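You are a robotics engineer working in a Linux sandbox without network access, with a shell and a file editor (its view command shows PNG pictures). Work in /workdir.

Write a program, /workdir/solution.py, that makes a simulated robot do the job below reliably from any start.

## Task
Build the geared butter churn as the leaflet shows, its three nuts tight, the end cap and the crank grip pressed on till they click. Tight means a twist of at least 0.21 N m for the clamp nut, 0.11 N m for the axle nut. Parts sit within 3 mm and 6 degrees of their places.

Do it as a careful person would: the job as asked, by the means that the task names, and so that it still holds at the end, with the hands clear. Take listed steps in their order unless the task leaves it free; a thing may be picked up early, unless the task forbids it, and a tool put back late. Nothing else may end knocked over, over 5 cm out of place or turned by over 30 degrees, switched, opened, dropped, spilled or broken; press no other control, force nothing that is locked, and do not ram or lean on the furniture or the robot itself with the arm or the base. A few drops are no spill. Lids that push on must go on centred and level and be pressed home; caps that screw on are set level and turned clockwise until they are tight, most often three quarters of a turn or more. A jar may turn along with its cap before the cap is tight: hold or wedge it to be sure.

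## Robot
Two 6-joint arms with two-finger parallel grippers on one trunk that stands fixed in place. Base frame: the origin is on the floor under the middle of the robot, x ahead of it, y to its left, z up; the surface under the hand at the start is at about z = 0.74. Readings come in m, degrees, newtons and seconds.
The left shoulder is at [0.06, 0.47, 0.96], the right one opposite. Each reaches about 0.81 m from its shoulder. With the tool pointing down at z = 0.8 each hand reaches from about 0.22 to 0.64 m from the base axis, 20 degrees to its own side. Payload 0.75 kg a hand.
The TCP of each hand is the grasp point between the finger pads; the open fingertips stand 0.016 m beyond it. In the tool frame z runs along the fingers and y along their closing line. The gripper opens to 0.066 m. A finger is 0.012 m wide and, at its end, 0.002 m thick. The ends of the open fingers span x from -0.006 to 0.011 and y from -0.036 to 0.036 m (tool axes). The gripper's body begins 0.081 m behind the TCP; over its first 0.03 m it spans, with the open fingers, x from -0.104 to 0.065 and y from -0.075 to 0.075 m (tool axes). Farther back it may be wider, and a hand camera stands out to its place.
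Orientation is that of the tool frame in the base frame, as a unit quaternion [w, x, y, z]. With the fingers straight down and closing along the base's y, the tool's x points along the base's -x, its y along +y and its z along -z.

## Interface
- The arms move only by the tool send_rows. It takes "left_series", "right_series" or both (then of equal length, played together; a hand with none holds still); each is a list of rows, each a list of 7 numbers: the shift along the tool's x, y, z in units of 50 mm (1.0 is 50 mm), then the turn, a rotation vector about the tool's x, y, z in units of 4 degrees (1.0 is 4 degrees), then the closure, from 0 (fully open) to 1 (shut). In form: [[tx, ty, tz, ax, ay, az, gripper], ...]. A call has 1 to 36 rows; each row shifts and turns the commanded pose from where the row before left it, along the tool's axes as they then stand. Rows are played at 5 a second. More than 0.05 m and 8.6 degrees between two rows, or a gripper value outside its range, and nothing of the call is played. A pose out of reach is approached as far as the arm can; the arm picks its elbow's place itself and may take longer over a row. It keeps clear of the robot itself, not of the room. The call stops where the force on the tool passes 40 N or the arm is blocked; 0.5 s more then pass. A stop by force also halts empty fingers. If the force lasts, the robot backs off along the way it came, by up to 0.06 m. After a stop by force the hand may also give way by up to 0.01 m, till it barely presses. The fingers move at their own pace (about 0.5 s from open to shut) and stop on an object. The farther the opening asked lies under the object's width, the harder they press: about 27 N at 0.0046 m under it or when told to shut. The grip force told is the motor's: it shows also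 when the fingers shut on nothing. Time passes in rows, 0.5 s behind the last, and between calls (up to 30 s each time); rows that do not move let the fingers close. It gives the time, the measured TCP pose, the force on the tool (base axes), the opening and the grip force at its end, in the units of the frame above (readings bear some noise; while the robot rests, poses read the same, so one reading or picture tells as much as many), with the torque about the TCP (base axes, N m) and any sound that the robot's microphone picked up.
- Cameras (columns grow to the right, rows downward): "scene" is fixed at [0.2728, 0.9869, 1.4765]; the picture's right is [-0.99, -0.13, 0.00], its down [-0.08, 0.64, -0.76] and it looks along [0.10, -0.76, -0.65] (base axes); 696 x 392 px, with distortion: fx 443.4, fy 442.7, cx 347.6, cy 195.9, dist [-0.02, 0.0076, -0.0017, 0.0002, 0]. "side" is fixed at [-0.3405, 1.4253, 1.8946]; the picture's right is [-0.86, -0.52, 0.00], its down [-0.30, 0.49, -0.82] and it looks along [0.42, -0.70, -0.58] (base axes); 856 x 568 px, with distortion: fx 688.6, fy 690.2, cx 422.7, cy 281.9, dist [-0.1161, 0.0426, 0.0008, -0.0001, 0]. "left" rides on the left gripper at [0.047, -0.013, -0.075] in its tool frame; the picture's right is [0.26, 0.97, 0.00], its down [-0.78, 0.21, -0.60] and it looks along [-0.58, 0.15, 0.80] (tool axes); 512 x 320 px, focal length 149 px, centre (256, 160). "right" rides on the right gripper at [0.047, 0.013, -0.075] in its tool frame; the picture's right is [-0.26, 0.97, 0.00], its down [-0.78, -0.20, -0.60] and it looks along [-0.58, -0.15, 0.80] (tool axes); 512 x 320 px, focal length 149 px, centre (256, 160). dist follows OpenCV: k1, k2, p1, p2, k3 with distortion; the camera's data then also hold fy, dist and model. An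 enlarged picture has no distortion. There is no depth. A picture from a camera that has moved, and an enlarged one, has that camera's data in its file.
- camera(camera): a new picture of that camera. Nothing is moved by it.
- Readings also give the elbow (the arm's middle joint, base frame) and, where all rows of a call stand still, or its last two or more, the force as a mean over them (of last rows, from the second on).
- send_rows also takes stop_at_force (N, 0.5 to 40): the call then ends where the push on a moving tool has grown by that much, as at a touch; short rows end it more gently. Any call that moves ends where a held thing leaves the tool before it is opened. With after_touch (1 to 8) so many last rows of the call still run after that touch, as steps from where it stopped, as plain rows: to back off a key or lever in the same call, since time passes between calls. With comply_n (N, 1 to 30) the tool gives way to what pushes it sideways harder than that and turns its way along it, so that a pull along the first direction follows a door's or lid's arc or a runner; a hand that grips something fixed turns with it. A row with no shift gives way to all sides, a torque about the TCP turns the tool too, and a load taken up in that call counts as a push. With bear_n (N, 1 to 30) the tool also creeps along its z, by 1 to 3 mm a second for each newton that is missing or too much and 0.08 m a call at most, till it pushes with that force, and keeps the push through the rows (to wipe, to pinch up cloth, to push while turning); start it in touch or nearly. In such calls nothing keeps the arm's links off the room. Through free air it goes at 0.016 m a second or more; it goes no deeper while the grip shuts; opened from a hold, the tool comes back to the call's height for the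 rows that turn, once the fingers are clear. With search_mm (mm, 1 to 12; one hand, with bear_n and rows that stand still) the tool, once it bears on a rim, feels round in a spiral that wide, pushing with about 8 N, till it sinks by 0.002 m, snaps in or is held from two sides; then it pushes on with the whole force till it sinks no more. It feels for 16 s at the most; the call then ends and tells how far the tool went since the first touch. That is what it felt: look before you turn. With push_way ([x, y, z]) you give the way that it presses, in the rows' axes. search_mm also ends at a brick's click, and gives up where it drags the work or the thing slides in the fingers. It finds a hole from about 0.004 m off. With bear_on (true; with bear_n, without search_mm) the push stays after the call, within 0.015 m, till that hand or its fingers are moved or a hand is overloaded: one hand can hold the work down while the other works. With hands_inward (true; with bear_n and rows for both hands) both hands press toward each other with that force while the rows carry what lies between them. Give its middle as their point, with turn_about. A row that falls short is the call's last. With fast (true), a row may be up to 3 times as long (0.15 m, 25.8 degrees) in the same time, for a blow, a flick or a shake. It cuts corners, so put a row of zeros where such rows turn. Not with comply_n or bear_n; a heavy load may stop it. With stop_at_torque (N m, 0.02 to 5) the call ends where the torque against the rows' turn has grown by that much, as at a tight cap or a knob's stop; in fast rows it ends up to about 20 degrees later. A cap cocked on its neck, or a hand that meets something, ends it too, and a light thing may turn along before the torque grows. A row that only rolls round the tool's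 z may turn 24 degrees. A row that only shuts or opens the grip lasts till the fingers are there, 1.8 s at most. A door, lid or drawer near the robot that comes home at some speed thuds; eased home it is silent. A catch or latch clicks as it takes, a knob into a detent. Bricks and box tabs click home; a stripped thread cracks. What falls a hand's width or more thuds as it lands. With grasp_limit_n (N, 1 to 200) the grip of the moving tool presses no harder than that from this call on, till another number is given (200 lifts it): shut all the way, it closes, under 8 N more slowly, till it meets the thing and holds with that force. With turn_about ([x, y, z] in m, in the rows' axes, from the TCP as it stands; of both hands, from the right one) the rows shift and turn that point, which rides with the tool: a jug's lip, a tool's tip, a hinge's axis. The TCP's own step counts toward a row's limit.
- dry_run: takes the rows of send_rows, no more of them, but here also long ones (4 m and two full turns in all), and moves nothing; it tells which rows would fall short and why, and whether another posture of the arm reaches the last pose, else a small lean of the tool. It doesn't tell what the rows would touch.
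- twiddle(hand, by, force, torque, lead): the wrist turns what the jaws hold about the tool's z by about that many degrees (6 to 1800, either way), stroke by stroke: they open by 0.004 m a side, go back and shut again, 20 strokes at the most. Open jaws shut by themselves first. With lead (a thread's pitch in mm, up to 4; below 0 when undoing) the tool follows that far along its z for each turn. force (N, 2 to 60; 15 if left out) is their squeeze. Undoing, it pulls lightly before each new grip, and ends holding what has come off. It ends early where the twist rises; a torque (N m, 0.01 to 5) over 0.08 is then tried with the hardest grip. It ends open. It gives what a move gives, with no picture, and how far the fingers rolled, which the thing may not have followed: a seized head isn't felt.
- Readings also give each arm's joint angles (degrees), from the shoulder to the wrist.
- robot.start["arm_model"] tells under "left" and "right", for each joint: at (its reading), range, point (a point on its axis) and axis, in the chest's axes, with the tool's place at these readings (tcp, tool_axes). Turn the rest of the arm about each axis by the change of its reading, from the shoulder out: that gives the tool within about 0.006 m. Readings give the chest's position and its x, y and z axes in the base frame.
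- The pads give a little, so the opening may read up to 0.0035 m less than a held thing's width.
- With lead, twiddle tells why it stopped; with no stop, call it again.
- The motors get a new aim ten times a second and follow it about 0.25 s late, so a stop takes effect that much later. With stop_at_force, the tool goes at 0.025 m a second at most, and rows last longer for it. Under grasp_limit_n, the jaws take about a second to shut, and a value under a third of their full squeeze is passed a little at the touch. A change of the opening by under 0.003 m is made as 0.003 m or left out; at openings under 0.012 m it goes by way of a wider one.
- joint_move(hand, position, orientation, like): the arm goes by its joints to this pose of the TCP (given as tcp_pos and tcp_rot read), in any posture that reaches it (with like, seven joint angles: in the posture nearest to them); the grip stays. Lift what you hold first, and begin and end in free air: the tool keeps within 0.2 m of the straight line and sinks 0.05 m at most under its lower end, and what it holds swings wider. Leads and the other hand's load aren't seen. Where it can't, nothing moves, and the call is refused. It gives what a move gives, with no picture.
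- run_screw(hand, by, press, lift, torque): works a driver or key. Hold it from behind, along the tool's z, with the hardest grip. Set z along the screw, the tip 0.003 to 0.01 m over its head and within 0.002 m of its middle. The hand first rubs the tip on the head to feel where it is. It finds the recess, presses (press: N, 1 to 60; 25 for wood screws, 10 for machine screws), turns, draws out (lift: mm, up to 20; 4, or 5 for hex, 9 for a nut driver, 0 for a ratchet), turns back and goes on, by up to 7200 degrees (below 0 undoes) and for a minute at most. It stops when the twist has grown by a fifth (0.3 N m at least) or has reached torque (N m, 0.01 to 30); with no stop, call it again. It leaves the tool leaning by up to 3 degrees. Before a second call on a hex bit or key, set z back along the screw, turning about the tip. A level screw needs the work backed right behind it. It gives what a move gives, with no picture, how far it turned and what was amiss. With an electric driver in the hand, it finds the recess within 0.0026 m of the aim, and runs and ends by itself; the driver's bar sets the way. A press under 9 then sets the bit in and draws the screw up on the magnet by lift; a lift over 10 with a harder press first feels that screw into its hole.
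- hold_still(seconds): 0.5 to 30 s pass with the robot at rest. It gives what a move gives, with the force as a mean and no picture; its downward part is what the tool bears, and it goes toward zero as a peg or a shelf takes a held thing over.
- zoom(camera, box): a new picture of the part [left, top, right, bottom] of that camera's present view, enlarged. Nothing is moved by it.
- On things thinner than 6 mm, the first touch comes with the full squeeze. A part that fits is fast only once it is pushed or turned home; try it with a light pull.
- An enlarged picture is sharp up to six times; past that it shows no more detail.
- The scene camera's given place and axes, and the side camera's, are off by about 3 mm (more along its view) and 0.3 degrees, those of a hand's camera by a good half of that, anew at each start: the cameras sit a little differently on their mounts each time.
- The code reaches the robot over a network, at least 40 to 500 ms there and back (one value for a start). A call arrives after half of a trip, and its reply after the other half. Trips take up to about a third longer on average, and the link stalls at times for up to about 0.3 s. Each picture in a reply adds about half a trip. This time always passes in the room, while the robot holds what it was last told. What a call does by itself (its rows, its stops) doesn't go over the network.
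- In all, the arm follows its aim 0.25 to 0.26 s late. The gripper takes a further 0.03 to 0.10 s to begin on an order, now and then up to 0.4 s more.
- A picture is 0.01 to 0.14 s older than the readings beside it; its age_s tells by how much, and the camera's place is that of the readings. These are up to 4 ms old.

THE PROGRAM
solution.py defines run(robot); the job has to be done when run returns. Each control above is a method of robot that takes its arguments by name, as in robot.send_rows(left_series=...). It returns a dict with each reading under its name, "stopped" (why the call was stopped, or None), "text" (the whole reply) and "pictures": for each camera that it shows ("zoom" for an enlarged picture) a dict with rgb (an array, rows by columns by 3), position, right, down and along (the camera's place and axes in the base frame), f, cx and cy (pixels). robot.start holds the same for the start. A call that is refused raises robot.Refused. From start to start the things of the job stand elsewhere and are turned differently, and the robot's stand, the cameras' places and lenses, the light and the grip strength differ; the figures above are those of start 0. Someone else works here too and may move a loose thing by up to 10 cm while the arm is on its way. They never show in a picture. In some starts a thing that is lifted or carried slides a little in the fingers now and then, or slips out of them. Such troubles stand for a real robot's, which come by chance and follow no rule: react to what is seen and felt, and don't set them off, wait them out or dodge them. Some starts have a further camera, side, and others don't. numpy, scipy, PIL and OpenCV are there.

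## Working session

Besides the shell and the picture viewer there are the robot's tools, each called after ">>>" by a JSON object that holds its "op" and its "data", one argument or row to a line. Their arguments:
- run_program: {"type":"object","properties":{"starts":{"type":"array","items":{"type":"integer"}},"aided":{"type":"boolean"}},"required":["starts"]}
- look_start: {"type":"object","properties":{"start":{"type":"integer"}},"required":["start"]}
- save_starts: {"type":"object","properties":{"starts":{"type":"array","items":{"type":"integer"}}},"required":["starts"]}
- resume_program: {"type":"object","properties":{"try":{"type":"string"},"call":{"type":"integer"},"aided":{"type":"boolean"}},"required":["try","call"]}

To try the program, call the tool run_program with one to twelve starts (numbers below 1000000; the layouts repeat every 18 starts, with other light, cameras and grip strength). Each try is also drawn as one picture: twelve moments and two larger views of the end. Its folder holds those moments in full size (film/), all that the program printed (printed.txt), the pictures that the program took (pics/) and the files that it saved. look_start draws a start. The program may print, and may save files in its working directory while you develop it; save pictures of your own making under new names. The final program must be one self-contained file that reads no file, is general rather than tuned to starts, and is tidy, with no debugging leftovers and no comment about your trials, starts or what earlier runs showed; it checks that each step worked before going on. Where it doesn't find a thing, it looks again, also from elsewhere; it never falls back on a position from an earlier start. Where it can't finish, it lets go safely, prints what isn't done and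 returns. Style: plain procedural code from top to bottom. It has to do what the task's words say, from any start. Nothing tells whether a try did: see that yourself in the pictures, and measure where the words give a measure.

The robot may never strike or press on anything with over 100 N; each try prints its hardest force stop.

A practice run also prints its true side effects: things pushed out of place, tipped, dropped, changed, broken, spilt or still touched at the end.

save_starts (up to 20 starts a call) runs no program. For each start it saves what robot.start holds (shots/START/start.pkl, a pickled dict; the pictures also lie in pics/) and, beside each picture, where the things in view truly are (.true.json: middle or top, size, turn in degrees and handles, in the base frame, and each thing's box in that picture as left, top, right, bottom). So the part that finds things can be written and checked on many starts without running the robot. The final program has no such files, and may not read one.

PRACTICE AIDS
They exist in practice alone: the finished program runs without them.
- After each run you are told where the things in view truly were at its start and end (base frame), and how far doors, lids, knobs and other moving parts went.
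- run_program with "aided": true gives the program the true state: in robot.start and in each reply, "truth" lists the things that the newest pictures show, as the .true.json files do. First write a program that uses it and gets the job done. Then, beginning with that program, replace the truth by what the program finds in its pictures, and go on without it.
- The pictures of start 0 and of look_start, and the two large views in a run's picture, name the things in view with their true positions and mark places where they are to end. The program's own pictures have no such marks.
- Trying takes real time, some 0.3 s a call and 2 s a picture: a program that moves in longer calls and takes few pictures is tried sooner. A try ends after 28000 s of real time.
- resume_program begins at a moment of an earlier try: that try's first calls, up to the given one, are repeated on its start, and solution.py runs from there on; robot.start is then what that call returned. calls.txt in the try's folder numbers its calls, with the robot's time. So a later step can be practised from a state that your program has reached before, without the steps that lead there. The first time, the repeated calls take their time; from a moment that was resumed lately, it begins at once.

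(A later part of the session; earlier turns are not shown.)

```bash
cd /workdir; sed -n 1,18p solution.py; sed -n 1970,2237p solution.py; cat dev/mk.sh dev/build.py
```

```text
"""Builds the geared butter churn in the leaflet's order.

The parts are found by fitting their outlines to the pictures, and the same fits correct the arms' readings.
The left hand assembles; the right one brings over what lies out of its reach. Each step is checked by sight,
by the twist in the wrist or by its click, and is tried again after a setback.
"""

import cv2
import numpy as np
from scipy.spatial.transform import Rotation

MM = 1e-3
UP = np.array([0.0, 0.0, 1.0])
DOWN = np.diag([-1.0, 1.0, -1.0])


# ---------------------------------------------------------------- poses


CLICKED = set()


def clicked(part, since):
    if any("snap" in sound or "click" in sound for sound in HEARD[since:]):
        CLICKED.add(part)
    return part in CLICKED


def press_with_fingertips(robot, part):
    """Shut the fingers and push on the part's top, harder and harder till it clicks."""
    since, tip = len(HEARD), np.array([3.6, 0, 16]) * MM
    R = about_z(heading(-world("left")[:3, 0])) @ DOWN

    def touching(height):
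        return frame(R, carry(world(part), (0, 0, HEIGHT[part] + height)) - R @ tip)

    travel(robot, "left", touching(0.03))
    look(robot, "left", part, spread_of(1.5, 2, 2, 1))
    set_opening(robot, "left", 0)
    settle(robot, "left", touching(0.005), 0.6 * MM, tip)
    play(robot, "left", glide("left", touching(-0.002), tip), False)
    for force in (8, 13, 18, 23, 27, 31, 35, 38):
        sunk = (touching(0) - world("left"))[2, 3]
        if clicked(part, since) or sunk > 0.007 or bear(robot, [touching(-sunk)] * 2, tip, force):
            break
    relax(robot, "left")
    play(robot, "left", line("left", world("left"), raised(world("left"), 0.035), 0.008), False)
    clicked(part, since)
    set_opening(robot, "left", 0.04)
    inspect(robot, part)


def press_on(robot, part):
    if not on_seat(part):
        CLICKED.discard(part)
        if part == "crank grip":
            find_crank(robot)
        yaw, since = fetch(robot, part), len(HEARD)
        insert(robot, part, yaw)
        for force in (8, 11, 14, 17):
            if not clicked(part, since) and height_over(part) > -2:
                bear(robot, [over_seat(part, seat_under(part), 0)] * 2, POSE[part][:3, 3], force)
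        let_go(robot, part)
        clicked(part, since)
        confirm(part)
    if part not in CLICKED:
        press_with_fingertips(robot, part)
        confirm(part)
    if part not in CLICKED:
        hand_over(part, None, SEATED)
        raise Setback(f"the {part} doesn't click, so it has to be set on afresh")
    if part == "end cap":
        loosen("paddle", 4 * SPUN)
        look(robot, "left", "small gear")


# ---------------------------------------------------------------- screwing

# For each kind of nut: its thread's pitch (mm), the twist at which it is tight (N m), the twist that a degree
# more may add by then, and the squeeze (N) to begin tightening with.
THREADS = {"clamp nut": (1.25, 0.21, 0.03, 30), "axle nut": (1.0, 0.11, 0.08, 17)}
CLAMP_NUTS = ("clamp nut 1", "clamp nut 2")
STROKE = 150


def open_around(robot, part):
    set_opening(robot, "left", (HOLDS[kind(part)][1] + 9) * MM)


def on_nut(part, yaw):
    nut = world(PARENT[part]) @ standing(*POSE[part][:3, 3])
    return nut @ tool_on((0, 0, 4 * MM), yaw - heading(nut[:3, 0]), 0, 1.0)


def grip_nut(robot, part, start, squeeze):
    """Open, roll the wrist to its start, centre on the nut and grip it."""
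    open_around(robot, part)
    yaw = heading(world(part)[:3, 3] - ARM["left"]["shoulder"][:3, 3]) - start
    if norm((world(part) - world("left"))[:2, 3]) > 0.008:
        travel(robot, "left", raised(on_nut(part, yaw), 0.03))
        look(robot, "left", "gear plate", ROCKED)
    roll(robot, "left", start - ARM["left"]["joints"][5])
    loosen(part, spread_of(0.05, 0.1, 1, 0.5))
    expected = raised(seat_under(part), height_over(part) * MM)
    if not (look(robot, "left", part, spread_of(1.5, 3, 1, 2)) and on_seat(part)):
        release(robot, "left")
        put(part, SEATS[part][0], expected, SEATED)
        inspect_churn(robot, part)
        raise Setback(f"the {part} isn't seen on its thread")
    if (world("left") - on_nut(part, yaw))[2, 3] > 0.012:
        settle(robot, "left", raised(on_nut(part, heading(-world("left")[:3, 0])), 0.012), 1.0 * MM)
        look(robot, "left", part)
    settle(robot, "left", on_nut(part, heading(-world("left")[:3, 0])), 0.8 * MM)
    set_opening(robot, "left", 0, grasp_limit_n=squeeze)


def twist_reading(robot, degrees):
    """Roll the wrist on by so much, clockwise from above, and read the twist that it then gives."""
    reply = roll(robot, "left", degrees)
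    if reply["stopped"]:
        raise Setback(reply["stopped"])
    return float(np.array(reply["left_torque"]) @ -world("left")[:3, 2])


def idle_twist(robot):
    """What the wrist reads when it turns nothing."""
    roll(robot, "left", -ARM["left"]["joints"][5] / 2)
    return np.mean([twist_reading(robot, 3) for _ in range(9)][1:])


def run_down(robot, part, height, idle):
    """Turn the nut with a light grip till it is so many mm over its seat, or bears on what it holds.
    Near the seat the turns are short, since fingers that slip far round a nut work it out of their grip."""
    arm, pitch = ARM["left"], THREADS[kind(part)][0]
    for _ in range(16):
        grip_nut(robot, part, -STROKE, 15)
        width, met = arm["opening"], False
        while not met and arm["joints"][5] < STROKE - 12 and arm["opening"] > width - 1.5 * MM:
            before, free = arm["joints"][5], (height_over(part) - max(height, 1.5)) / pitch * 360
            met = twist_reading(robot, np.clip(free, 23, min(93, STROKE + 12 - before))) > idle + 0.12
            POSE[part] = raised(POSE[part], (before - arm["joints"][5]) / 360 * pitch * MM)
            if height_over(part) < height + 0.1 or met and height_over(part) < 4.5:
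                return
    hand_over(part, None, SEATED)
    raise Setback(f"the {part} doesn't run down its thread, so it has to be set on afresh")


def ease_off(robot, part):
    """Undo the nut by two thirds of a turn."""
    grip_nut(robot, part, 120, 45)
    twist_reading(robot, -240)
    POSE[part] = raised(POSE[part], THREADS[kind(part)][0] * 2 / 3 * MM)
    release(robot, "left")


def start_nut(robot, part):
    """Put the nut on and run it half way down. One clamp nut alone on its seat would lever the plate up."""
    mount(robot, part)
    if height_over(part) > 3.8:
        run_down(robot, part, 3, idle_twist(robot))
        release(robot, "left")


def tighten(robot, part):
    """Turn the nut in small steps till the twist, less what the idle wrist reads, is well over what is asked."""
    arm, (_, needed, rise_per_degree, squeeze) = ARM["left"], THREADS[kind(part)]
    mount(robot, part)
    idle = idle_twist(robot)
    run_down(robot, part, -3.5, idle)
    for count in range(8):
        grip_nut(robot, part, -70, squeeze + 5 * count)
        twists, goal, end = [0.5 * needed] * 2, max(1.4 - 0.08 * count, 1.15) * needed + 0.02, 20
        width = arm["opening"]
        while arm["joints"][5] < end and np.mean(twists[-2:]) < goal and arm["opening"] > width - 1.5 * MM:
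            twists.append(twist_reading(robot, np.clip((goal - max(twists[-2:])) / rise_per_degree, 0.8, 7)) - idle)
            end = 140 if np.mean(twists[-4:]) < 0.6 * needed else min(end, arm["joints"][5] + 45)
        relax(robot, "left")
        if np.mean(twists[-2:]) >= goal:
            release(robot, "left")
            inspect(robot, part)
            confirm(part)
            if height_over(part) < 1.8:
                return
            ease_off(robot, part)
            raise Setback(f"the {part} binds before its seat")
    raise Setback(f"the {part} doesn't get tight")


def tighten_clamp_nuts(robot):
    """The plate see-saws between the nuts. So one feels for its seat and is eased off, and the other is tightened first."""
    for part in CLAMP_NUTS:
        start_nut(robot, part)
    low, high = sorted(CLAMP_NUTS, key=height_over)
    run_down(robot, low, -3.5, idle_twist(robot))
    ease_off(robot, low)
    tighten(robot, high)
    tighten(robot, low)
    leave_on_seat("gear plate")
    look(robot, "left", "gear plate")


# ---------------------------------------------------------------- the job

STEPS = (
    ("the stand within reach", bring_stand),
    ("the jar in the stand", mount, "jar"),
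    ("the paddle in the jar", mount, "paddle"),
    ("the seal ring on the jar", mount, "seal ring"),
    ("the gear plate on the rods", mount, "gear plate"),
    ("the first clamp nut on its rod", start_nut, "clamp nut 1"),
    ("the second clamp nut on its rod", start_nut, "clamp nut 2"),
    ("the clamp nuts tight", tighten_clamp_nuts),
    ("the bush in the plate", mount, "bush"),
    ("the small gear on the shaft", mount, "small gear"),
    ("the end cap clicked on", press_on, "end cap"),
    ("the large gear on the axle", mount, "large gear"),
    ("the axle nut on and tight", tighten, "axle nut"),
    ("the crank grip clicked on", press_on, "crank grip"),
)


def draw_back(robot, hand):
    """Take the hand straight up from the work, with what it still holds or else open."""
    part = held_by(hand)
    set_opening(robot, hand, 0 if part else min(ARM[hand]["opening"] + 0.012, FULL_OPENING))
    if part and not gripping(hand, part):
        forget(part)
        set_opening(robot, hand, 0.03)
    rise(robot, hand, 1.03)


def put_down(robot, hand):
    part = held_by(hand)
    if part:
        see_held(robot, hand, part)
        if not relocate(robot, part):
            raise Setback(f"there is no place to put the {part} down")


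def recover(robot):
    """Free the hands and find what is lost. What was lost over its seat may well be sitting there."""
    for hand in HANDS:
        draw_back(robot, hand)
    for part in missing():
        if part in SEATS and "stand" in lineage(SEATS[part][0]) and "stand" not in LOST and norm(off_seat(part)[:2]) < 25:
            leave_on_seat(part)
            inspect_churn(robot, part)
    search(robot)
    for hand in HANDS:
        put_down(robot, hand)


def persevere(robot, step, *arguments):
    """Do the step. After a setback free the hands, find what is lost and try again. Says whether it got done."""
    patience, troubled = 14, False
    while patience > 0:
        try:
            if troubled:
                recover(robot)
            step(robot, *arguments)
            return True
        except (Setback, robot.Refused) as setback:
            print("Setback:", setback)
            patience, troubled = patience - (5 if isinstance(setback, Unseen) else 1), True
    return False


def withdraw(robot):
    """Leave nothing in the hands, and take them clear of the work."""
    for hand in HANDS:
        for action in (draw_back, put_down, draw_back, put_down, park):
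            try:
                action(robot, hand)
            except (Setback, robot.Refused) as setback:
                print("Setback:", setback)


def run(robot):
    begin(robot.start)
    done = 0
    if persevere(robot, survey):
        while done < len(STEPS) and persevere(robot, *STEPS[done][1:]):
            done += 1
    withdraw(robot)
    for step in STEPS[done:]:
        print("Not done:", step[0])
#!/bin/bash
# usage: mk.sh 'go(robot, ...)'
cd /workdir; (cat dev/xbase.py; cat dev/extra.py 2>/dev/null; echo "def run(robot): ${1:-go(robot)}") > /tmp/x.py; python3 dev/build.py /tmp/x.py
import glob,sys
src=''.join(open(f).read() for f in sorted(glob.glob('/workdir/src/[a-z]*_*.py')))
if len(sys.argv)>1: src+='\n\n'+open('/workdir/dev/harness.py').read()+'\n'+open(sys.argv[1]).read()
compile(src,'solution.py','exec'); open('/workdir/solution.py','w').write(src); print(len(src.splitlines()),'lines')
```

```bash
cd /workdir; for s in 94 95 96 97 98 99 100 101 102 103 104 105; do echo "== $s $(tail -1 runs/046_start$s/calls.txt)"; done; ls dev; ls runs/046_start94/film; cmp runs/046_start94/solution.py solution.py && echo identical
```

```text
== 94 1193 1607.7 s send_rows
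== 95 1208 1457.5 s send_rows
== 96 1282 1442.5 s send_rows
== 97 1303 1808.0 s send_rows
== 98 1208 1710.2 s send_rows
== 99 1295 1696.6 s send_rows
== 100 1184 1663.0 s send_rows
== 101 1144 1402.0 s send_rows
== 102 1252 1601.3 s send_rows
== 103 1183 1456.4 s send_rows
== 104 1335 1708.1 s send_rows
== 105 1318 1842.6 s send_rows
__pycache__
build.py
fake.py
harness.py
jj.py
kin1.py
kin2.py
kin3.py
kin4.py
layouts.py
lib0.py
lint.py
mk.sh
nut.py
ov.py
p.sh
plot.py
sf.py
shapefit.py
t_cp.py
t_easel.py
t_edge.py
t_ekf.py
t_fit.py
t_hints.py
t_mc.py
t_pin.py
t_pin_data.py
t_plan.py
tc.sh
vt.py
x1.py
x2.py
x3.py
x4.py
x5.py
x6.py
x7.py
x8.py
x9.py
xbase.py
00_0s.png
01_47s.png
02_104s.png
03_156s.png
04_240s.png
05_371s.png
06_574s.png
07_748s.png
08_922s.png
09_1080s.png
10_1337s.png
11_1608s.png
identical
```

```bash
cd /workdir; cat dev/harness.py; echo -----; cat dev/xbase.py; echo -----; cat dev/extra.py 2>/dev/null
```

```text
import pickle, os, sys, time, traceback
from PIL import Image as _I
np.set_printoptions(suppress=True,linewidth=220,precision=2)
U6=np.array([1e3,1e3,1e3,57.3,57.3,57.3]); _N={'churn stand':'stand','churn jar':'jar','churn paddle':'paddle','shaft bush':'bush'}
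DEV={'calls':0,'pic':0,'truth':{},'t0':time.time(),'clock':0,'verbose':1}
def truth_poses(truth):
    out={}; k=0
    for t in truth or []:
        n=_N.get(t['name'],t['name'])
        if n=='clamp nut': k+=1; n+=' %d'%k
        c=np.array(t['centre']); R=about_z(t['yaw'])
        if n=='crank grip' and t['tilt']>45: R=R@about_y(-87); c=c-R[:,2]*0.024
        else: c[2]=t['foot_top_z'][0]
        if n=='gear plate': c-=R[:,1]*0.009
        out[n]=frame(R,c)
    return out
def vlog(*a):
    with open('v.txt','a') as f: print('[%d %.0fs]'%(DEV['calls'],DEV['clock']),*a,file=f)
def log(*a): print('[%d %.0fs]'%(DEV['calls'],DEV['clock']),*a,flush=True); vlog(*a)
class Rec:
    def __init__(s,r): s.r=r; s.start=r.start; s.Refused=r.Refused; DEV['truth']=r.start.get('truth')
    def __getattr__(s,k):
        f=getattr(s.r,k)
        def g(**kw):
            r=f(**kw); DEV['calls']+=1; DEV['clock']=r.get('clock',DEV['clock'])
            if 'left_ft_force' in r:
                DEV['last']=r
                if k=='send_rows' and not r['stopped'] and DEV.get('loads'):
                    h='left' if 'left_series' in kw else 'right'
                    open('loads.txt','a').write(' '.join('%.4f'%v for v in np.r_[DEV['calls'],h=='left',ARM[h]['aim'],angles(inverse(ARM[h]['shoulder'])@read_pose(r,h)),r[h+'_ft_force'],r[h+'_torque']])+'\n')
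            if r.get('truth'): DEV['truth']=r['truth']
            odd={a:str(b)[:75] for a,b in r.items() if not a.startswith(('left','right','chest','stopped ')) and a not in('clock','text','pictures','truth','stops so far') and b}
            if odd: (vlog if 'torque grew' in str(odd) else log)(k,odd)
            return r
        return g
def show(name,pics,found):
    DEV['pic']+=1; p=pics[0]; im=np.clip(p['rgb']*1.25,0,255).astype(np.uint8)
    for m in found['views'][:1]:
        uv,_=on_picture(m,found['pose'])
        for (u,v),w in zip(np.round(uv).astype(int),m['weight']):
            if 0<=v<im.shape[0] and 0<=u<im.shape[1]: im[v,u]=(0,255,255) if w>0.6 else (255,0,255)
    s='%d %s %.2f'%(DEV['pic'],name,found['match']); cv2.putText(im,s,(3,14),0,0.5,(0,0,0),3); cv2.putText(im,s,(3,14),0,0.5,(255,255,255),1)
    _I.fromarray(im).save('o%03d.jpg'%DEV['pic'],quality=92)
    if DEV.get('keep',0)>1 or found['match']<0.45: pickle.dump(dict(name=name,pics=[{k:v for k,v in q.items() if k!='slopes'} for q in pics],state=state(),pose=found['pose']),open('o%03d.pkl'%DEV['pic'],'wb'))
def state(): return pickle.loads(pickle.dumps(dict(PARENT=PARENT,POSE=POSE,ARM=ARM,LOST=LOST,CLICKED=CLICKED,TABLE_TOP=TABLE_TOP,DOUBT=DOUBT.copy(),step=DEV.get('step'))))
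def restore(s):
    for k in ('PARENT','POSE','ARM','LOST','CLICKED'): globals()[k].clear(); globals()[k].update(s[k])
    DOUBT[:]=s['DOUBT']; DEV['step']=s.get('step')
    TABLE_TOP.update(s.get('TABLE_TOP') or {'edge':min(carry(world(p),CLOUDS[kind(p)])[:,0].min() for p in PARTS)-0.015})
def checkpoint(tag,quiet=False):
    s=state(); s['calls']=DEV['calls']; s['LENS']={k:dict(v,slopes={},rgb=v['rgb'].shape) for k,v in LENS.items()}; os.makedirs('cp',exist_ok=True); pickle.dump(s,open('cp/%s.pkl'%tag,'wb'))
    if not quiet: log('CHECKPOINT',tag)
def _saving(f):
    def g(*a,**k):
        if DEV.get('keep'): checkpoint(DEV['calls'],True)
        return f(*a,**k)
    return g
travel=_saving(travel); set_opening=_saving(set_opening)
def resume(f):
    s=pickle.load(open(f,'rb')); restore(s); LENS.update({k:dict(v,rgb=np.zeros(v['rgb'],np.uint8) if isinstance(v['rgb'],tuple) else v['rgb']) for k,v in s['LENS'].items()}); DEV['calls']=s['calls']
_examine=examine
def examine(name,pics,extra=0.0):
    T=world(name); f=_examine(name,pics,extra)
    if np.ndim(extra):
        if f['match']>DEV['worth']+0.04: vlog('    wide m%.2f'%f['match'],(gap(T,f['pose'])*U6).round(1))
        return f
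    DEV['worth']=f['worth']; show(name,pics,f)
    (log if DEV['verbose'] else vlog)(' o%d'%DEV['pic'],pics[0]['camera'],name,'m%.2f'%f['match'],'n%d'%f['seen'],'z%.1f'%(pics[0]['f']/LENS[pics[0]['camera']]['f']),'d',(gap(T,f['pose'])*U6).round(1),'s%.0f'%((f['match']-f['worth'])/0.004))
    return f
def tell(*names):
    for t in DEV['truth'] or []:
        n=_N.get(t['name'],t['name'])
        if n in names: vlog('  truth',n,t['centre'],'yaw',t['yaw'],'tilt',t['tilt'],t['foot_top_z'])
def force(hand):
    r=DEV['last']; return 'F%s T%s w%.1f g%.0f'%(r[hand+'_ft_force'],r[hand+'_torque'],r[hand+'_gripper_width']*1e3,r[hand+'_gripper_force'])
-----
def spy(name,after=None):
    f=globals()[name]
    def g(*a,**k):
        r=f(*a,**k); after(r,*a); return r
    globals()[name]=g
def tl(T): return angle_between(T[:3,2],-UP)*(1 if T[2,0]<0.01 else -1)
def verr(part):
    L=[t for t in DEV['truth'] or [] if _N.get(t['name'],t['name'])==kind(part)]
    if not L: return ''
    T=world(part); c=carry(T,(0,9*MM*(part=='gear plate'),HEIGHT[kind(part)]/2)); t=min(L,key=lambda t:norm(c-t['centre']))
    return 'err %s yaw %.0f/%.0f tilt %.0f/%.0f'%(((c-t['centre'])*1e3).round(),heading(T[:3,0]),t['yaw'],angle_between(T[:3,2],UP),t['tilt'])
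spy('lower',lambda r,robot,part,seat,top: log('lower',part,'from %.1f'%top,(gap(world(SEATS[part][0])@seat,world(part))*U6).round(1),force('left')))
spy('wriggle',lambda r,robot,part,seat,f: vlog('  wriggle %d sank %.1f'%(f,r),off_seat(part).round(1),force('left')))
spy('bear',lambda r,robot,poses,point,f: len(poses)<3 and log('  bear %d z %.1f'%(f,world('left')[2,3]*1e3),force('left')))
spy('take',lambda r,robot,hand,part,hold: log('took',hand,part,'tilt %.0f'%tl(world(hand)),'in hand',(gap(inverse(hold),POSE[part])*U6).round(1),'w%.1f'%(ARM[hand]['opening']*1e3)))
spy('set_down',lambda r,robot,hand,part,place: log('set down',part,(gap(place,world(part))*U6).round(1),(world(part)[:2,3]*1e3).round(),verr(part)))
spy('drag',lambda r,robot,rod,way,track,tool: log('dragged',way,'%d mm'%(15*len(track)-15),(gap(track[-1],world('stand'))*U6).round(1),(world('stand')[:2,3]*1e3).round(),verr('stand')))
spy('inspect',lambda r,robot,part: (log('seated',part,off_seat(part).round(1),'%.1f deg'%angle_between(POSE[part][:3,2],UP),part in LOST and 'LOST' or '',verr(part)),tell(kind(part))))
spy('run_down',lambda r,robot,part,h,idle: log('run down',part,'%.1f'%height_over(part),'idle %.2f'%idle))
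spy('grip_nut',lambda r,robot,part,*a: (vlog('nut',off_seat(part).round(1),force('left')),tell(kind(part))))
spy('twist_reading',lambda r,robot,d: (d<8 and d!=3 and print('%.0f'%(100*r),end=' '),vlog('   twist %.1f %.2f'%(d,r))))
spy('identify',lambda r,robot,camera,part,point,rg: vlog('identify',camera,part,(point[:2]*1e3).round(),r and verr(part),DEV['fits']) or DEV.update(fits=''))
spy('search',lambda r,robot,*a: a and [vlog(' at',p,(world(p)[:2,3]*1e3).round(),verr(p)) for p in PARTS] and log('surveyed',[p for p in LOST]))
spy('scan',lambda r,robot,camera,rg: log('scan',camera,'missing',missing()))
DEV['fits']=''
for _k,(_f,_t) in list(TELLTALES.items()): TELLTALES[_k]=((lambda f,k:lambda pic:(lambda s:(vlog('tell_apart',k,pic['camera'],'%.2f'%s[0],int(np.argmax(s)),np.sort(s)[-3:].round(2)),s)[1])(f(pic)))(_f,_k),_t)
_fit=fit
def fit(shape,pose,pics,*a,**k):
    f=_fit(shape,pose,pics,*a,**k)
    if sys._getframe(1).f_code.co_name in('identify','<listcomp>'):
        DEV['fits']+=' %.0f'%(100*f['match'])
        if f['match']>0.4: show('id',pics,f)
    return f
_persevere=persevere
def persevere(robot,step,*a):
    names=[s[1:] for s in STEPS]
    if (step,)+a in names: DEV['step']=names.index((step,)+a); checkpoint('step%d'%DEV['step'],True); log('STEP',DEV['step'],*a,'real %.0f'%(time.time()-DEV['t0']))
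    return _persevere(robot,step,*a)
_recover=recover
def recover(robot): checkpoint('rec%d'%DEV['calls'],True); log('RECOVER'); _recover(robot)
_run=run
def go(robot,f=None,last=99,mend=False):
    out=sys.stdout; sys.stdout=open('log.txt','w')
    try: go2(robot,f,last,mend)
    finally:
        sys.stdout.close(); sys.stdout=out; seen={}
        for l in open('log.txt'):
            if l.startswith(('Setback','Not done')) or 'thud' in l or 'crack' in l: l=l.strip().replace('Setback: ','')[:70]; seen[l]=seen.get(l,0)+1
        print('real %.0f; '%(time.time()-DEV['t0'])+'; '.join('%dx %s'%(n,l) for l,n in list(seen.items())[:9]))
def go2(robot,f,last,mend):
    robot=Rec(robot); DEV['verbose']=0; DEV['keep']=1
    if f is None and last==99: return _run(robot)
    if f: resume(f)
    else: begin(robot.start); persevere(robot,survey); DEV['step']=0
    if mend: recover(robot)
    for s in STEPS[DEV['step']:last+1]:
        if not persevere(robot,*s[1:]): break
    if last>=13: withdraw(robot)
-----
```

```bash
cd /workdir; sed -n 490,640p solution.py; sed -n 700,1000p solution.py
```

```text
# ---------------------------------------------------------------- the arms' geometry (degrees, from the shoulder)

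HANDS = ("left", "right")
SIDE = {"left": 1, "right": -1}
UPPER_ARM, FOREARM, HAND_LENGTH = np.array([0.05955, 0, 0.3]), 0.3, 0.2
LOWEST = np.array([-120, -90, 36, -100, 15, -168])
HIGHEST = np.array([120, 70.3, 170, 100, 122, 168])


def chain(q):
    """The tool's pose, and each joint's axis with a point on it."""
    upper = about_z(q[0]) @ about_y(q[1])
    fore = upper @ about_y(q[2])
    rolled = fore @ about_z(q[3])
    tool = rolled @ about_y(q[4]) @ about_z(q[5])
    elbow = upper @ UPPER_ARM
    wrist = elbow + fore[:, 2] * FOREARM
    axes = np.array([UP, upper[:, 1], upper[:, 1], fore[:, 2], rolled[:, 1], tool[:, 2]])
    return frame(tool, wrist + tool[:, 2] * HAND_LENGTH), axes, np.array([0 * UP, 0 * UP, elbow, wrist, wrist, wrist])


def angles(T):
    """The joint angles for a tool pose, elbow up; the arm stretches toward a pose that is too far."""
    wrist, upper = T[:3, 3] - HAND_LENGTH * T[:3, 2], norm(UPPER_ARM)
    bend = np.arccos(np.clip((wrist @ wrist - upper ** 2 - FOREARM ** 2) / (2 * upper * FOREARM), -1, 1))
    lean = np.arctan2(norm(wrist[:2]), wrist[2]) - np.arctan2(FOREARM * np.sin(bend), upper + FOREARM * np.cos(bend))
    kink = np.arctan2(UPPER_ARM[0], UPPER_ARM[2])
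    M = (about_z(heading(wrist)) @ about_y(np.degrees(lean + bend))).T @ T[:3, :3]
    return np.degrees([np.arctan2(wrist[1], wrist[0]), lean - kink, bend + kink,
                       np.arctan2(M[1, 2], M[0, 2]), np.arccos(np.clip(M[2, 2], -1, 1)), np.arctan2(M[2, 1], -M[2, 0])])


def allowed(q):
    return bool((q > LOWEST).all() and (q < HIGHEST).all())


# ---------------------------------------------------------------- what the robot believes
# Arms, cameras and parts form one tree of frames. Each frame has six unknowns (for a flange, the errors of the
# joint readings), all share one covariance, and every fitted picture is a Kalman update of them all.

PARTS = ("stand", "jar", "paddle", "seal ring", "gear plate", "clamp nut 1", "clamp nut 2", "bush", "small gear",
         "end cap", "large gear", "axle nut", "crank grip")
FRAMES = PARTS + ("leaflet", "scene", "side") + tuple(h + k for h in HANDS for k in (" shoulder", " flange", "", " camera"))
SLOT = {name: slice(6 * k, 6 * k + 6) for k, name in enumerate(FRAMES)}
DOUBT = np.zeros((6 * len(FRAMES),) * 2)
PARENT, POSE, ARM, LOST = {}, {}, {}, set()
FLEX = spread_of(1.0, 0.25)


def kind(part):
    return part.rstrip(" 12")


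def put(name, parent, pose, spread):
    """Believe afresh that the frame has this pose in its parent's axes (None: the base frame)."""
    PARENT[name], POSE[name] = parent, pose
    DOUBT[SLOT[name]] = DOUBT[:, SLOT[name]] = 0
    DOUBT[SLOT[name], SLOT[name]] = spread
    LOST.discard(name)


def forget(name):
    put(name, None, world(name), 0)
    LOST.add(name)


def loosen(name, spread):
    DOUBT[SLOT[name], SLOT[name]] += spread


def world(name):
    return np.eye(4) if name is None else world(PARENT[name]) @ POSE[name]


def lineage(name):
    return [] if name is None else [name] + lineage(PARENT[name])


def set_joints(hand, q):
    """Take new joint readings. The flex that was seen in one posture fades as the arm leaves it."""
    arm = ARM[hand]
    kept = np.exp(-norm(q - arm["joints"]) / 70)
    DOUBT[SLOT[hand]] *= kept
    DOUBT[:, SLOT[hand]] *= kept
    loosen(hand, FLEX * (1 - kept ** 2))
    POSE[hand] = nudge(np.eye(4), kept * gap(np.eye(4), POSE[hand]))
    arm["joints"] = q
    POSE[hand + " flange"] = chain(q + arm["errors"])[0]


def joints_for(hand, T):
    """What the joints will read when the tool truly has this pose."""
    return angles(inverse(world(hand + " shoulder")) @ T @ inverse(POSE[hand])) - ARM[hand]["errors"]


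def sway(name, point):
    """How the unknowns move a point that rides with the frame, and turn it."""
    H = np.zeros((6, len(DOUBT)))
    for link in lineage(name):
        above = world(PARENT[link])
        if link.endswith("flange"):
            arm = ARM[link.split()[0]]
            _, axes, points = chain(arm["joints"] + arm["errors"])
            axes = axes @ above[:3, :3].T
            H[:, SLOT[link]] = np.c_[np.cross(axes, point - carry(above, points)), axes].T
        else:
            axes = above[:3, :3].T
            H[:, SLOT[link]] = np.block([[axes, 0 * axes], [np.cross(axes, point - carry(above, POSE[link][:3, 3])), axes]]).T
    return H


def sway_between(name, other):
    point = world(name)[:3, 3]
    return sway(name, point) - sway(other, point)


def doubt_between(name, other):
    H = sway_between(name, other)
    return H @ DOUBT @ H.T + spread_of(0.02, 0.01)


def learn(name, camera, found, floor):
    """Update the belief with a fit that was made from it. floor: the covariance that no picture can beat."""
    H, before = sway_between(name, camera), doubt_between(name, camera)
    damping = np.linalg.inv(np.eye(6) + found["information"] @ floor)
    blend = np.linalg.inv(np.eye(6) + damping @ found["information"] @ before) @ damping
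    trusted = before @ blend @ (np.linalg.inv(before) + found["information"]) @ gap(world(name), found["pose"])
    seen = inverse(world(camera)) @ nudge(world(name), trusted)
    gain = DOUBT @ H.T @ np.linalg.inv(before)
    for _ in range(3):
        step = gain @ gap(world(name), world(camera) @ seen)
        for link in POSE:
            if link.endswith("flange"):
                arm = ARM[link.split()[0]]
                arm["errors"] = arm["errors"] + np.degrees(step[SLOT[link]])
                POSE[link] = chain(arm["joints"] + arm["errors"])[0]
            else:
                POSE[link] = nudge(POSE[link], step[SLOT[link]])
    shrunk = DOUBT - DOUBT @ H.T @ blend @ found["information"] @ H @ DOUBT
    DOUBT[:] = (shrunk + shrunk.T) / 2


# ---------------------------------------------------------------- room around the arm

TABLE = 0.74
FULL_OPENING = 0.066
HAND_BOXES = np.array([[(-33, -75, -122), (33, 75, -81)], [(-112, -25, -150), (0, 25, -81)],
                       [(0, -28, -105), (66, 28, -62)], [(-40, -38, -232), (40, 38, -120)]]) * MM
HAND_CORNERS = np.array([[box[k >> j & 1, j] for j in range(3)] for box in HAND_BOXES for k in range(8)])


HEARD = []


class Setback(Exception):
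    """A step went wrong in a way that a fresh look and another try may mend."""


class Unseen(Setback):
    """A whole search hasn't found a part."""


def read_pose(reply, hand):
    w, x, y, z = reply[hand + "_tcp_rot"]
    return frame(Rotation.from_quat([x, y, z, w]).as_matrix(), reply[hand + "_tcp_pos"])


def take_readings(reply):
    for hand in HANDS:
        set_joints(hand, angles(inverse(ARM[hand]["shoulder"]) @ read_pose(reply, hand)))
        ARM[hand]["opening"] = reply[hand + "_gripper_width"]
    HEARD.append(reply.get("heard") or "")
    return reply


def take_over(hand):
    """After the robot has moved the arm by itself, its command is where the arm is."""
    ARM[hand]["aim"] = ARM[hand]["joints"]


def row_between(A, B, closure):
    step = inverse(A) @ B
    return [float(v) for v in np.r_[step[:3, 3] / 0.05, np.degrees(turn_of(step[:3, :3])) / 4, closure]]


def rows_needed(a, b, stride=0.04):
    step = gap(chain(a)[0], chain(b)[0])
    return int(max(norm(step[:3]) / stride, np.degrees(norm(step[3:])) / 7.5, np.abs(a - b).max() / 9)) + 1


def play(robot, hand, goals, free=True, **options):
    """Take the joints through the goals, one to a row. free: nothing is touched, so the bias can be measured."""
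    arm, rows = ARM[hand], []
    first, way = arm["joints"], np.zeros(6)
    for before, goal in zip([first] + list(goals), list(goals) + [goals[-1]]):
        step = goal - before
        way = np.where(step * way < 0, step, way + step)
        lead = arm["bias"] + BAND * np.clip(way / 0.2, -1, 1)
        aim = np.clip(goal + lead, *END_STOPS)
        poses = [chain(q)[0] for q in np.linspace(arm["aim"], aim, rows_needed(arm["aim"], aim, 0.047) + 1)]
        rows += [row_between(A, B, arm["closure"]) for A, B in zip(poses, poses[1:])]
        arm["aim"] = aim
    for k in range(0, len(rows), 36):
        reply = take_readings(robot.send_rows(**{hand + "_series": rows[k:k + 36]}, **options))
        if reply["stopped"]:
            take_over(hand)
            return reply
    if free:
        miss = aim - lead - arm["joints"]
        trust = np.where((np.abs(goals[-1] - first).max() > 10) | (np.abs(miss) > 0.45), 0.85, 0.45)
        bias = arm["bias"] + trust * miss
        arm["bias"] = np.clip(bias, -MOST_BIAS, MOST_BIAS)
        arm["aim"] = aim + arm["bias"] - bias
    return reply


def move(robot, hand, goals):
    reply = play(robot, hand, goals)
    if reply["stopped"]:
        raise Setback(reply["stopped"])


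def set_opening(robot, hand, opening, **options):
    ARM[hand]["closure"] = float(np.clip(1 - opening / FULL_OPENING, 0, 1))
    reply = take_readings(robot.send_rows(**{hand + "_series": [[0.0] * 6 + [ARM[hand]["closure"]]] * 2}, **options))
    if reply["stopped"]:
        take_over(hand)
    return reply


def within_reach(hand, T):
    """The joints for the pose, drawn in toward the shoulder as far as is needed."""
    inward = unit((ARM[hand]["shoulder"][:3, 3] - T[:3, 3]) * (1, 1, 0))
    for way in np.arange(0, 0.2, 0.002):
        q = joints_for(hand, shift(*inward * way) @ T)
        if q[2] > LOWEST[2] - 4:
            break
    return q


def line(hand, A, B, stride=0.02):
    step = gap(A, B)
    count = int(max(norm(step[:3]) / stride, np.degrees(norm(step[3:])) / 6)) + 1
    return [within_reach(hand, nudge(A, step * k / count)) for k in range(1, count + 1)]


def raised(T, height):
    return shift(z=height) @ T


def rise(robot, hand, height):
    for _ in range(3):
        if world(hand)[2, 3] < height - 0.01:
            play(robot, hand, line(hand, world(hand), raised(world(hand), height - world(hand)[2, 3]), 0.012), False)


def held_by(hand):
    return next((part for part in PARTS if PARENT[part] == hand), None)


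def route(hand, goal):
    """Up, across and down to the goal, no higher than is needed to pass well clear of everything."""
    here, cloud, part = world(hand), obstacles(), held_by(hand)
    load = part and (kind(part), POSE[part])
    choices = []
    for height in np.arange(min(here[2, 3], goal[2, 3]), 1.13, 0.025):
        up = line(hand, here, raised(here, max(height - here[2, 3], 0)), 0.03)
        down = line(hand, goal, raised(goal, max(height - goal[2, 3], 0)), 0.025)[::-1] + [within_reach(hand, goal)]
        count = rows_needed(up[-1], down[0], 0.033)
        across = list(np.linspace(up[-1], down[0], count + 1)[1:])
        room = min(clearance(hand, q, ARM[hand]["opening"], cloud, load) for q in across[:-1] or across)
        choices.append((min(room, 0.024) - 0.01 * height, up + up[-1:] + across + down))
        if room > 0.024:
            break
    return max(choices, key=lambda choice: choice[0])[1]


def travel(robot, hand, goal):
    move(robot, hand, route(hand, goal))


def glide(hand, goal, point=(0, 0, 0), stride=0.012):
    """A straight way to the pose. Joints that would hardly move stay put, and the wrist brings the point into line."""
    path, q = line(hand, world(hand), goal, stride), ARM[hand]["joints"]
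    stay = np.abs(path[-1] - q) < LEAST_STEP
    trim = np.where(stay, q - path[-1], 0)
    _, axes, points = chain(path[-1] + ARM[hand]["errors"])
    arms = carry(inverse(world(hand + " shoulder")) @ goal, point) - points
    J = np.c_[np.cross(axes, arms) / (0.2 * MM, 0.2 * MM, 2 * MM), axes / np.radians([0.3, 0.3, 0.1])].T
    trim[3:] = np.linalg.lstsq(J[:, 3:], -J @ trim, rcond=None)[0]
    return [np.where(stay, q, p + trim) for p in path]


def settle(robot, hand, goal, tolerance=0.6 * MM, point=(0, 0, 0)):
    """Go the short way to the pose, and correct till the point, which rides with the tool, is over its place."""
    for _ in range(5):
        move(robot, hand, glide(hand, goal, point))
        miss = carry(goal, point) - carry(world(hand), point)
        if norm(miss[:2]) < tolerance and abs(miss[2]) < tolerance + 1.0 * MM:
            break


def park(robot, hand):
    rest = frame(about_z(25 * SIDE[hand]) @ DOWN, (0.33, 0.63 * SIDE[hand], 1.03))
    if norm(gap(world(hand), rest)[:3]) > 0.06:
        travel(robot, hand, rest)


def make_way(robot, hand):
    park(robot, HANDS[hand == "left"])


def roll(robot, hand, degrees, pace=23.5, **options):
    """Turn the last joint alone."""
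    arm, count = ARM[hand], int(abs(degrees) / pace) + 1
    rows = [[0.0] * 5 + [float(degrees / count / 4), arm["closure"]]] * count
    arm["aim"] = arm["aim"] + (0, 0, 0, 0, 0, degrees)
    reply = take_readings(robot.send_rows(**{hand + "_series": rows}, **options))
    if reply["stopped"]:
        take_over(hand)
    return reply


# ---------------------------------------------------------------- looking

LENS = {}
LEAST_MATCH = {"jar": 0.22, "gear plate": 0.35, "small gear": 0.33, "clamp nut": 0.38, "axle nut": 0.38}
FLOOR = spread_of(0.12, 0.15)


def eye_of(camera):
    return camera + " camera" if camera in HANDS else camera


def snapshot(robot, camera, box=None):
    if box is None:
        raw = robot.camera(camera=camera)["pictures"][camera]
    else:
        raw = robot.zoom(camera=camera, box=[float(v) for v in box])["pictures"]["zoom"]
    return dict(as_picture(raw), camera=camera, T=world(eye_of(camera)))


def close_up(robot, camera, points, margin):
    """An enlarged picture of the points with so many metres around them."""
    lens = dict(LENS[camera], T=world(eye_of(camera)))
    size = np.array(lens["rgb"].shape[1::-1], float)
    uv = np.clip(project(lens, points), 0, size)
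    border = margin * lens["f"] / norm(points.mean(0) - lens["T"][:3, 3]) + 3
    half = size / 2 * np.clip(((np.ptp(uv, axis=0) + 2 * border) / size).max(), 1 / 6, 1)
    middle = np.clip((uv.min(0) + uv.max(0)) / 2, half, size - half)
    return snapshot(robot, camera, np.r_[middle - half, middle + half] if half[0] < 0.45 * size[0] else None)


def cover_for(name, camera, without=()):
    """All the triangles that may stand between the camera and the thing."""
    tris = [carry(world(other), SHAPES[kind(other)]["tris"]) for other in known_things(without) if other != name]
    if camera in HANDS:
        tris.append(carry(world(camera), fingers_shape(ARM[camera]["opening"] - 0.6 * MM)["tris"] * (1.04, 1, 1) + (0, 0, 0.5 * MM)))
    return np.concatenate(tris + [NOTHING])


def examine(name, pics, extra=0.0):
    """Fit the thing where it is believed to be. The pictures are from one camera that hasn't moved since."""
    camera = pics[0]["camera"]
    for pic in pics:
        pic["T"] = world(eye_of(camera))
    return fit(SHAPES[kind(name)], world(name), pics, doubt_between(name, eye_of(camera)) + extra, cover_for(name, camera))


def convincing(name, found):
    return found["match"] > LEAST_MATCH.get(kind(name), 0.42) and found["seen"] > 60


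def observe(name, pics, jump=None):
    """Learn the thing's place from the pictures. jump: the covariance of a shift that it may have had unseen."""
    found = examine(name, pics)
    if jump is not None:
        axes = np.kron(np.eye(2), world(PARENT[name])[:3, :3])
        farther = examine(name, pics, axes @ jump @ axes.T)
        if convincing(name, farther) and farther["match"] > found["worth"] + 0.06:
            loosen(name, jump)
            found = farther
    if convincing(name, found):
        learn(name, eye_of(pics[0]["camera"]), found, FLOOR)
    return convincing(name, found)


def picture_of(robot, camera, name, jump=None):
    spread = doubt_between(name, eye_of(camera)) + (0 if jump is None else jump)
    return close_up(robot, camera, carry(world(name), CLOUDS[kind(name)]), 2.2 * np.sqrt(np.linalg.eigvalsh(spread[:3, :3]).max()))


def look(robot, camera, name, jump=None):
    return observe(name, [picture_of(robot, camera, name, jump)], jump)


def calibrate_camera(robot, hand):
    """Learn from the fingers' outline how the camera sits on the hand."""
    for opening in (0.024, FULL_OPENING):
        set_opening(robot, hand, opening)
        pics = [snapshot(robot, hand), snapshot(robot, hand, (164, 80, 348, 195))]
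        found = fit(fingers_shape(ARM[hand]["opening"]), world(hand), pics[::-1], doubt_between(hand, eye_of(hand)))
        if found["match"] > 0.4:
            learn(hand, eye_of(hand), found, spread_of(0.15, 0.3))
            ARM[hand]["calibrated"] = True


def begin(start):
    for table in (PARENT, POSE, ARM, LENS):
        table.clear()
    DOUBT[:] = 0
    for name in PARTS + ("leaflet",):
        put(name, None, np.eye(4), 0)
        forget(name)
    for camera, raw in start["pictures"].items():
        LENS[camera] = as_picture(raw)
        if camera not in HANDS:
            put(camera, None, LENS[camera]["T"], spread_of(3, 0.3, rise=6, R=LENS[camera]["T"][:3, :3]))
    chest = frame(np.array(start["chest axes"]).T, start["chest position"])
    for hand in HANDS:
        shoulder = chest @ shift(0.06, 0.47 * SIDE[hand])
        q = angles(inverse(shoulder) @ read_pose(start, hand))
        ARM[hand] = {"shoulder": shoulder, "joints": q, "errors": np.zeros(6), "aim": q, "bias": np.zeros(6),
                     "closure": 0.0, "opening": start[hand + "_gripper_width"], "calibrated": False}
        put(hand + " shoulder", None, shoulder, spread_of(8, 0.3))
        put(hand + " flange", hand + " shoulder", chain(q)[0], np.diag(np.radians([1.5, 1, 1, 3.5, 2.2, 2.6]) ** 2))
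        put(hand, hand + " flange", np.eye(4), FLEX)
        mount = about_z(-14.86 * SIDE[hand]) @ about_y(-36.66) @ about_z(90)
        put(eye_of(hand), hand, frame(mount, (0.047, -0.0126 * SIDE[hand], -0.075)), spread_of(2, 0.25))


# ---------------------------------------------------------------- finding things

CELL = 3 * MM
GROUND = np.stack(np.meshgrid(np.arange(0.18, 0.9, CELL), np.arange(-0.66, 0.8, CELL), [TABLE], indexing="ij"), -1)[:, :, 0]

# For each kind: its colour, and the height and the inner and outer radius of the patch that it makes from above (mm).
PATCHES = {
    "stand": (BLUE, 14, 0, 66),
    "gear plate": (BLUE, 11, 0, 50),
    "seal ring": (ORANGE, 8, 43, 52),
    "large gear": (RED, 8, 0, 34),
    "paddle": (WOOD, 35, 0, 34),
    "bush": (GREEN, 11, 0, 12),
    "end cap": (RED, 8, 0, 8),
    "clamp nut": (BRASS, 11, 0, 14),
    "crank grip": (WOOD, 11, 0, 14),
    "axle nut": (BLACK, 11, 0, 12),
    "small gear": (WHITE, 6, 0, 18),
    "jar": (GLASS, 50, 0, 48),
}
```

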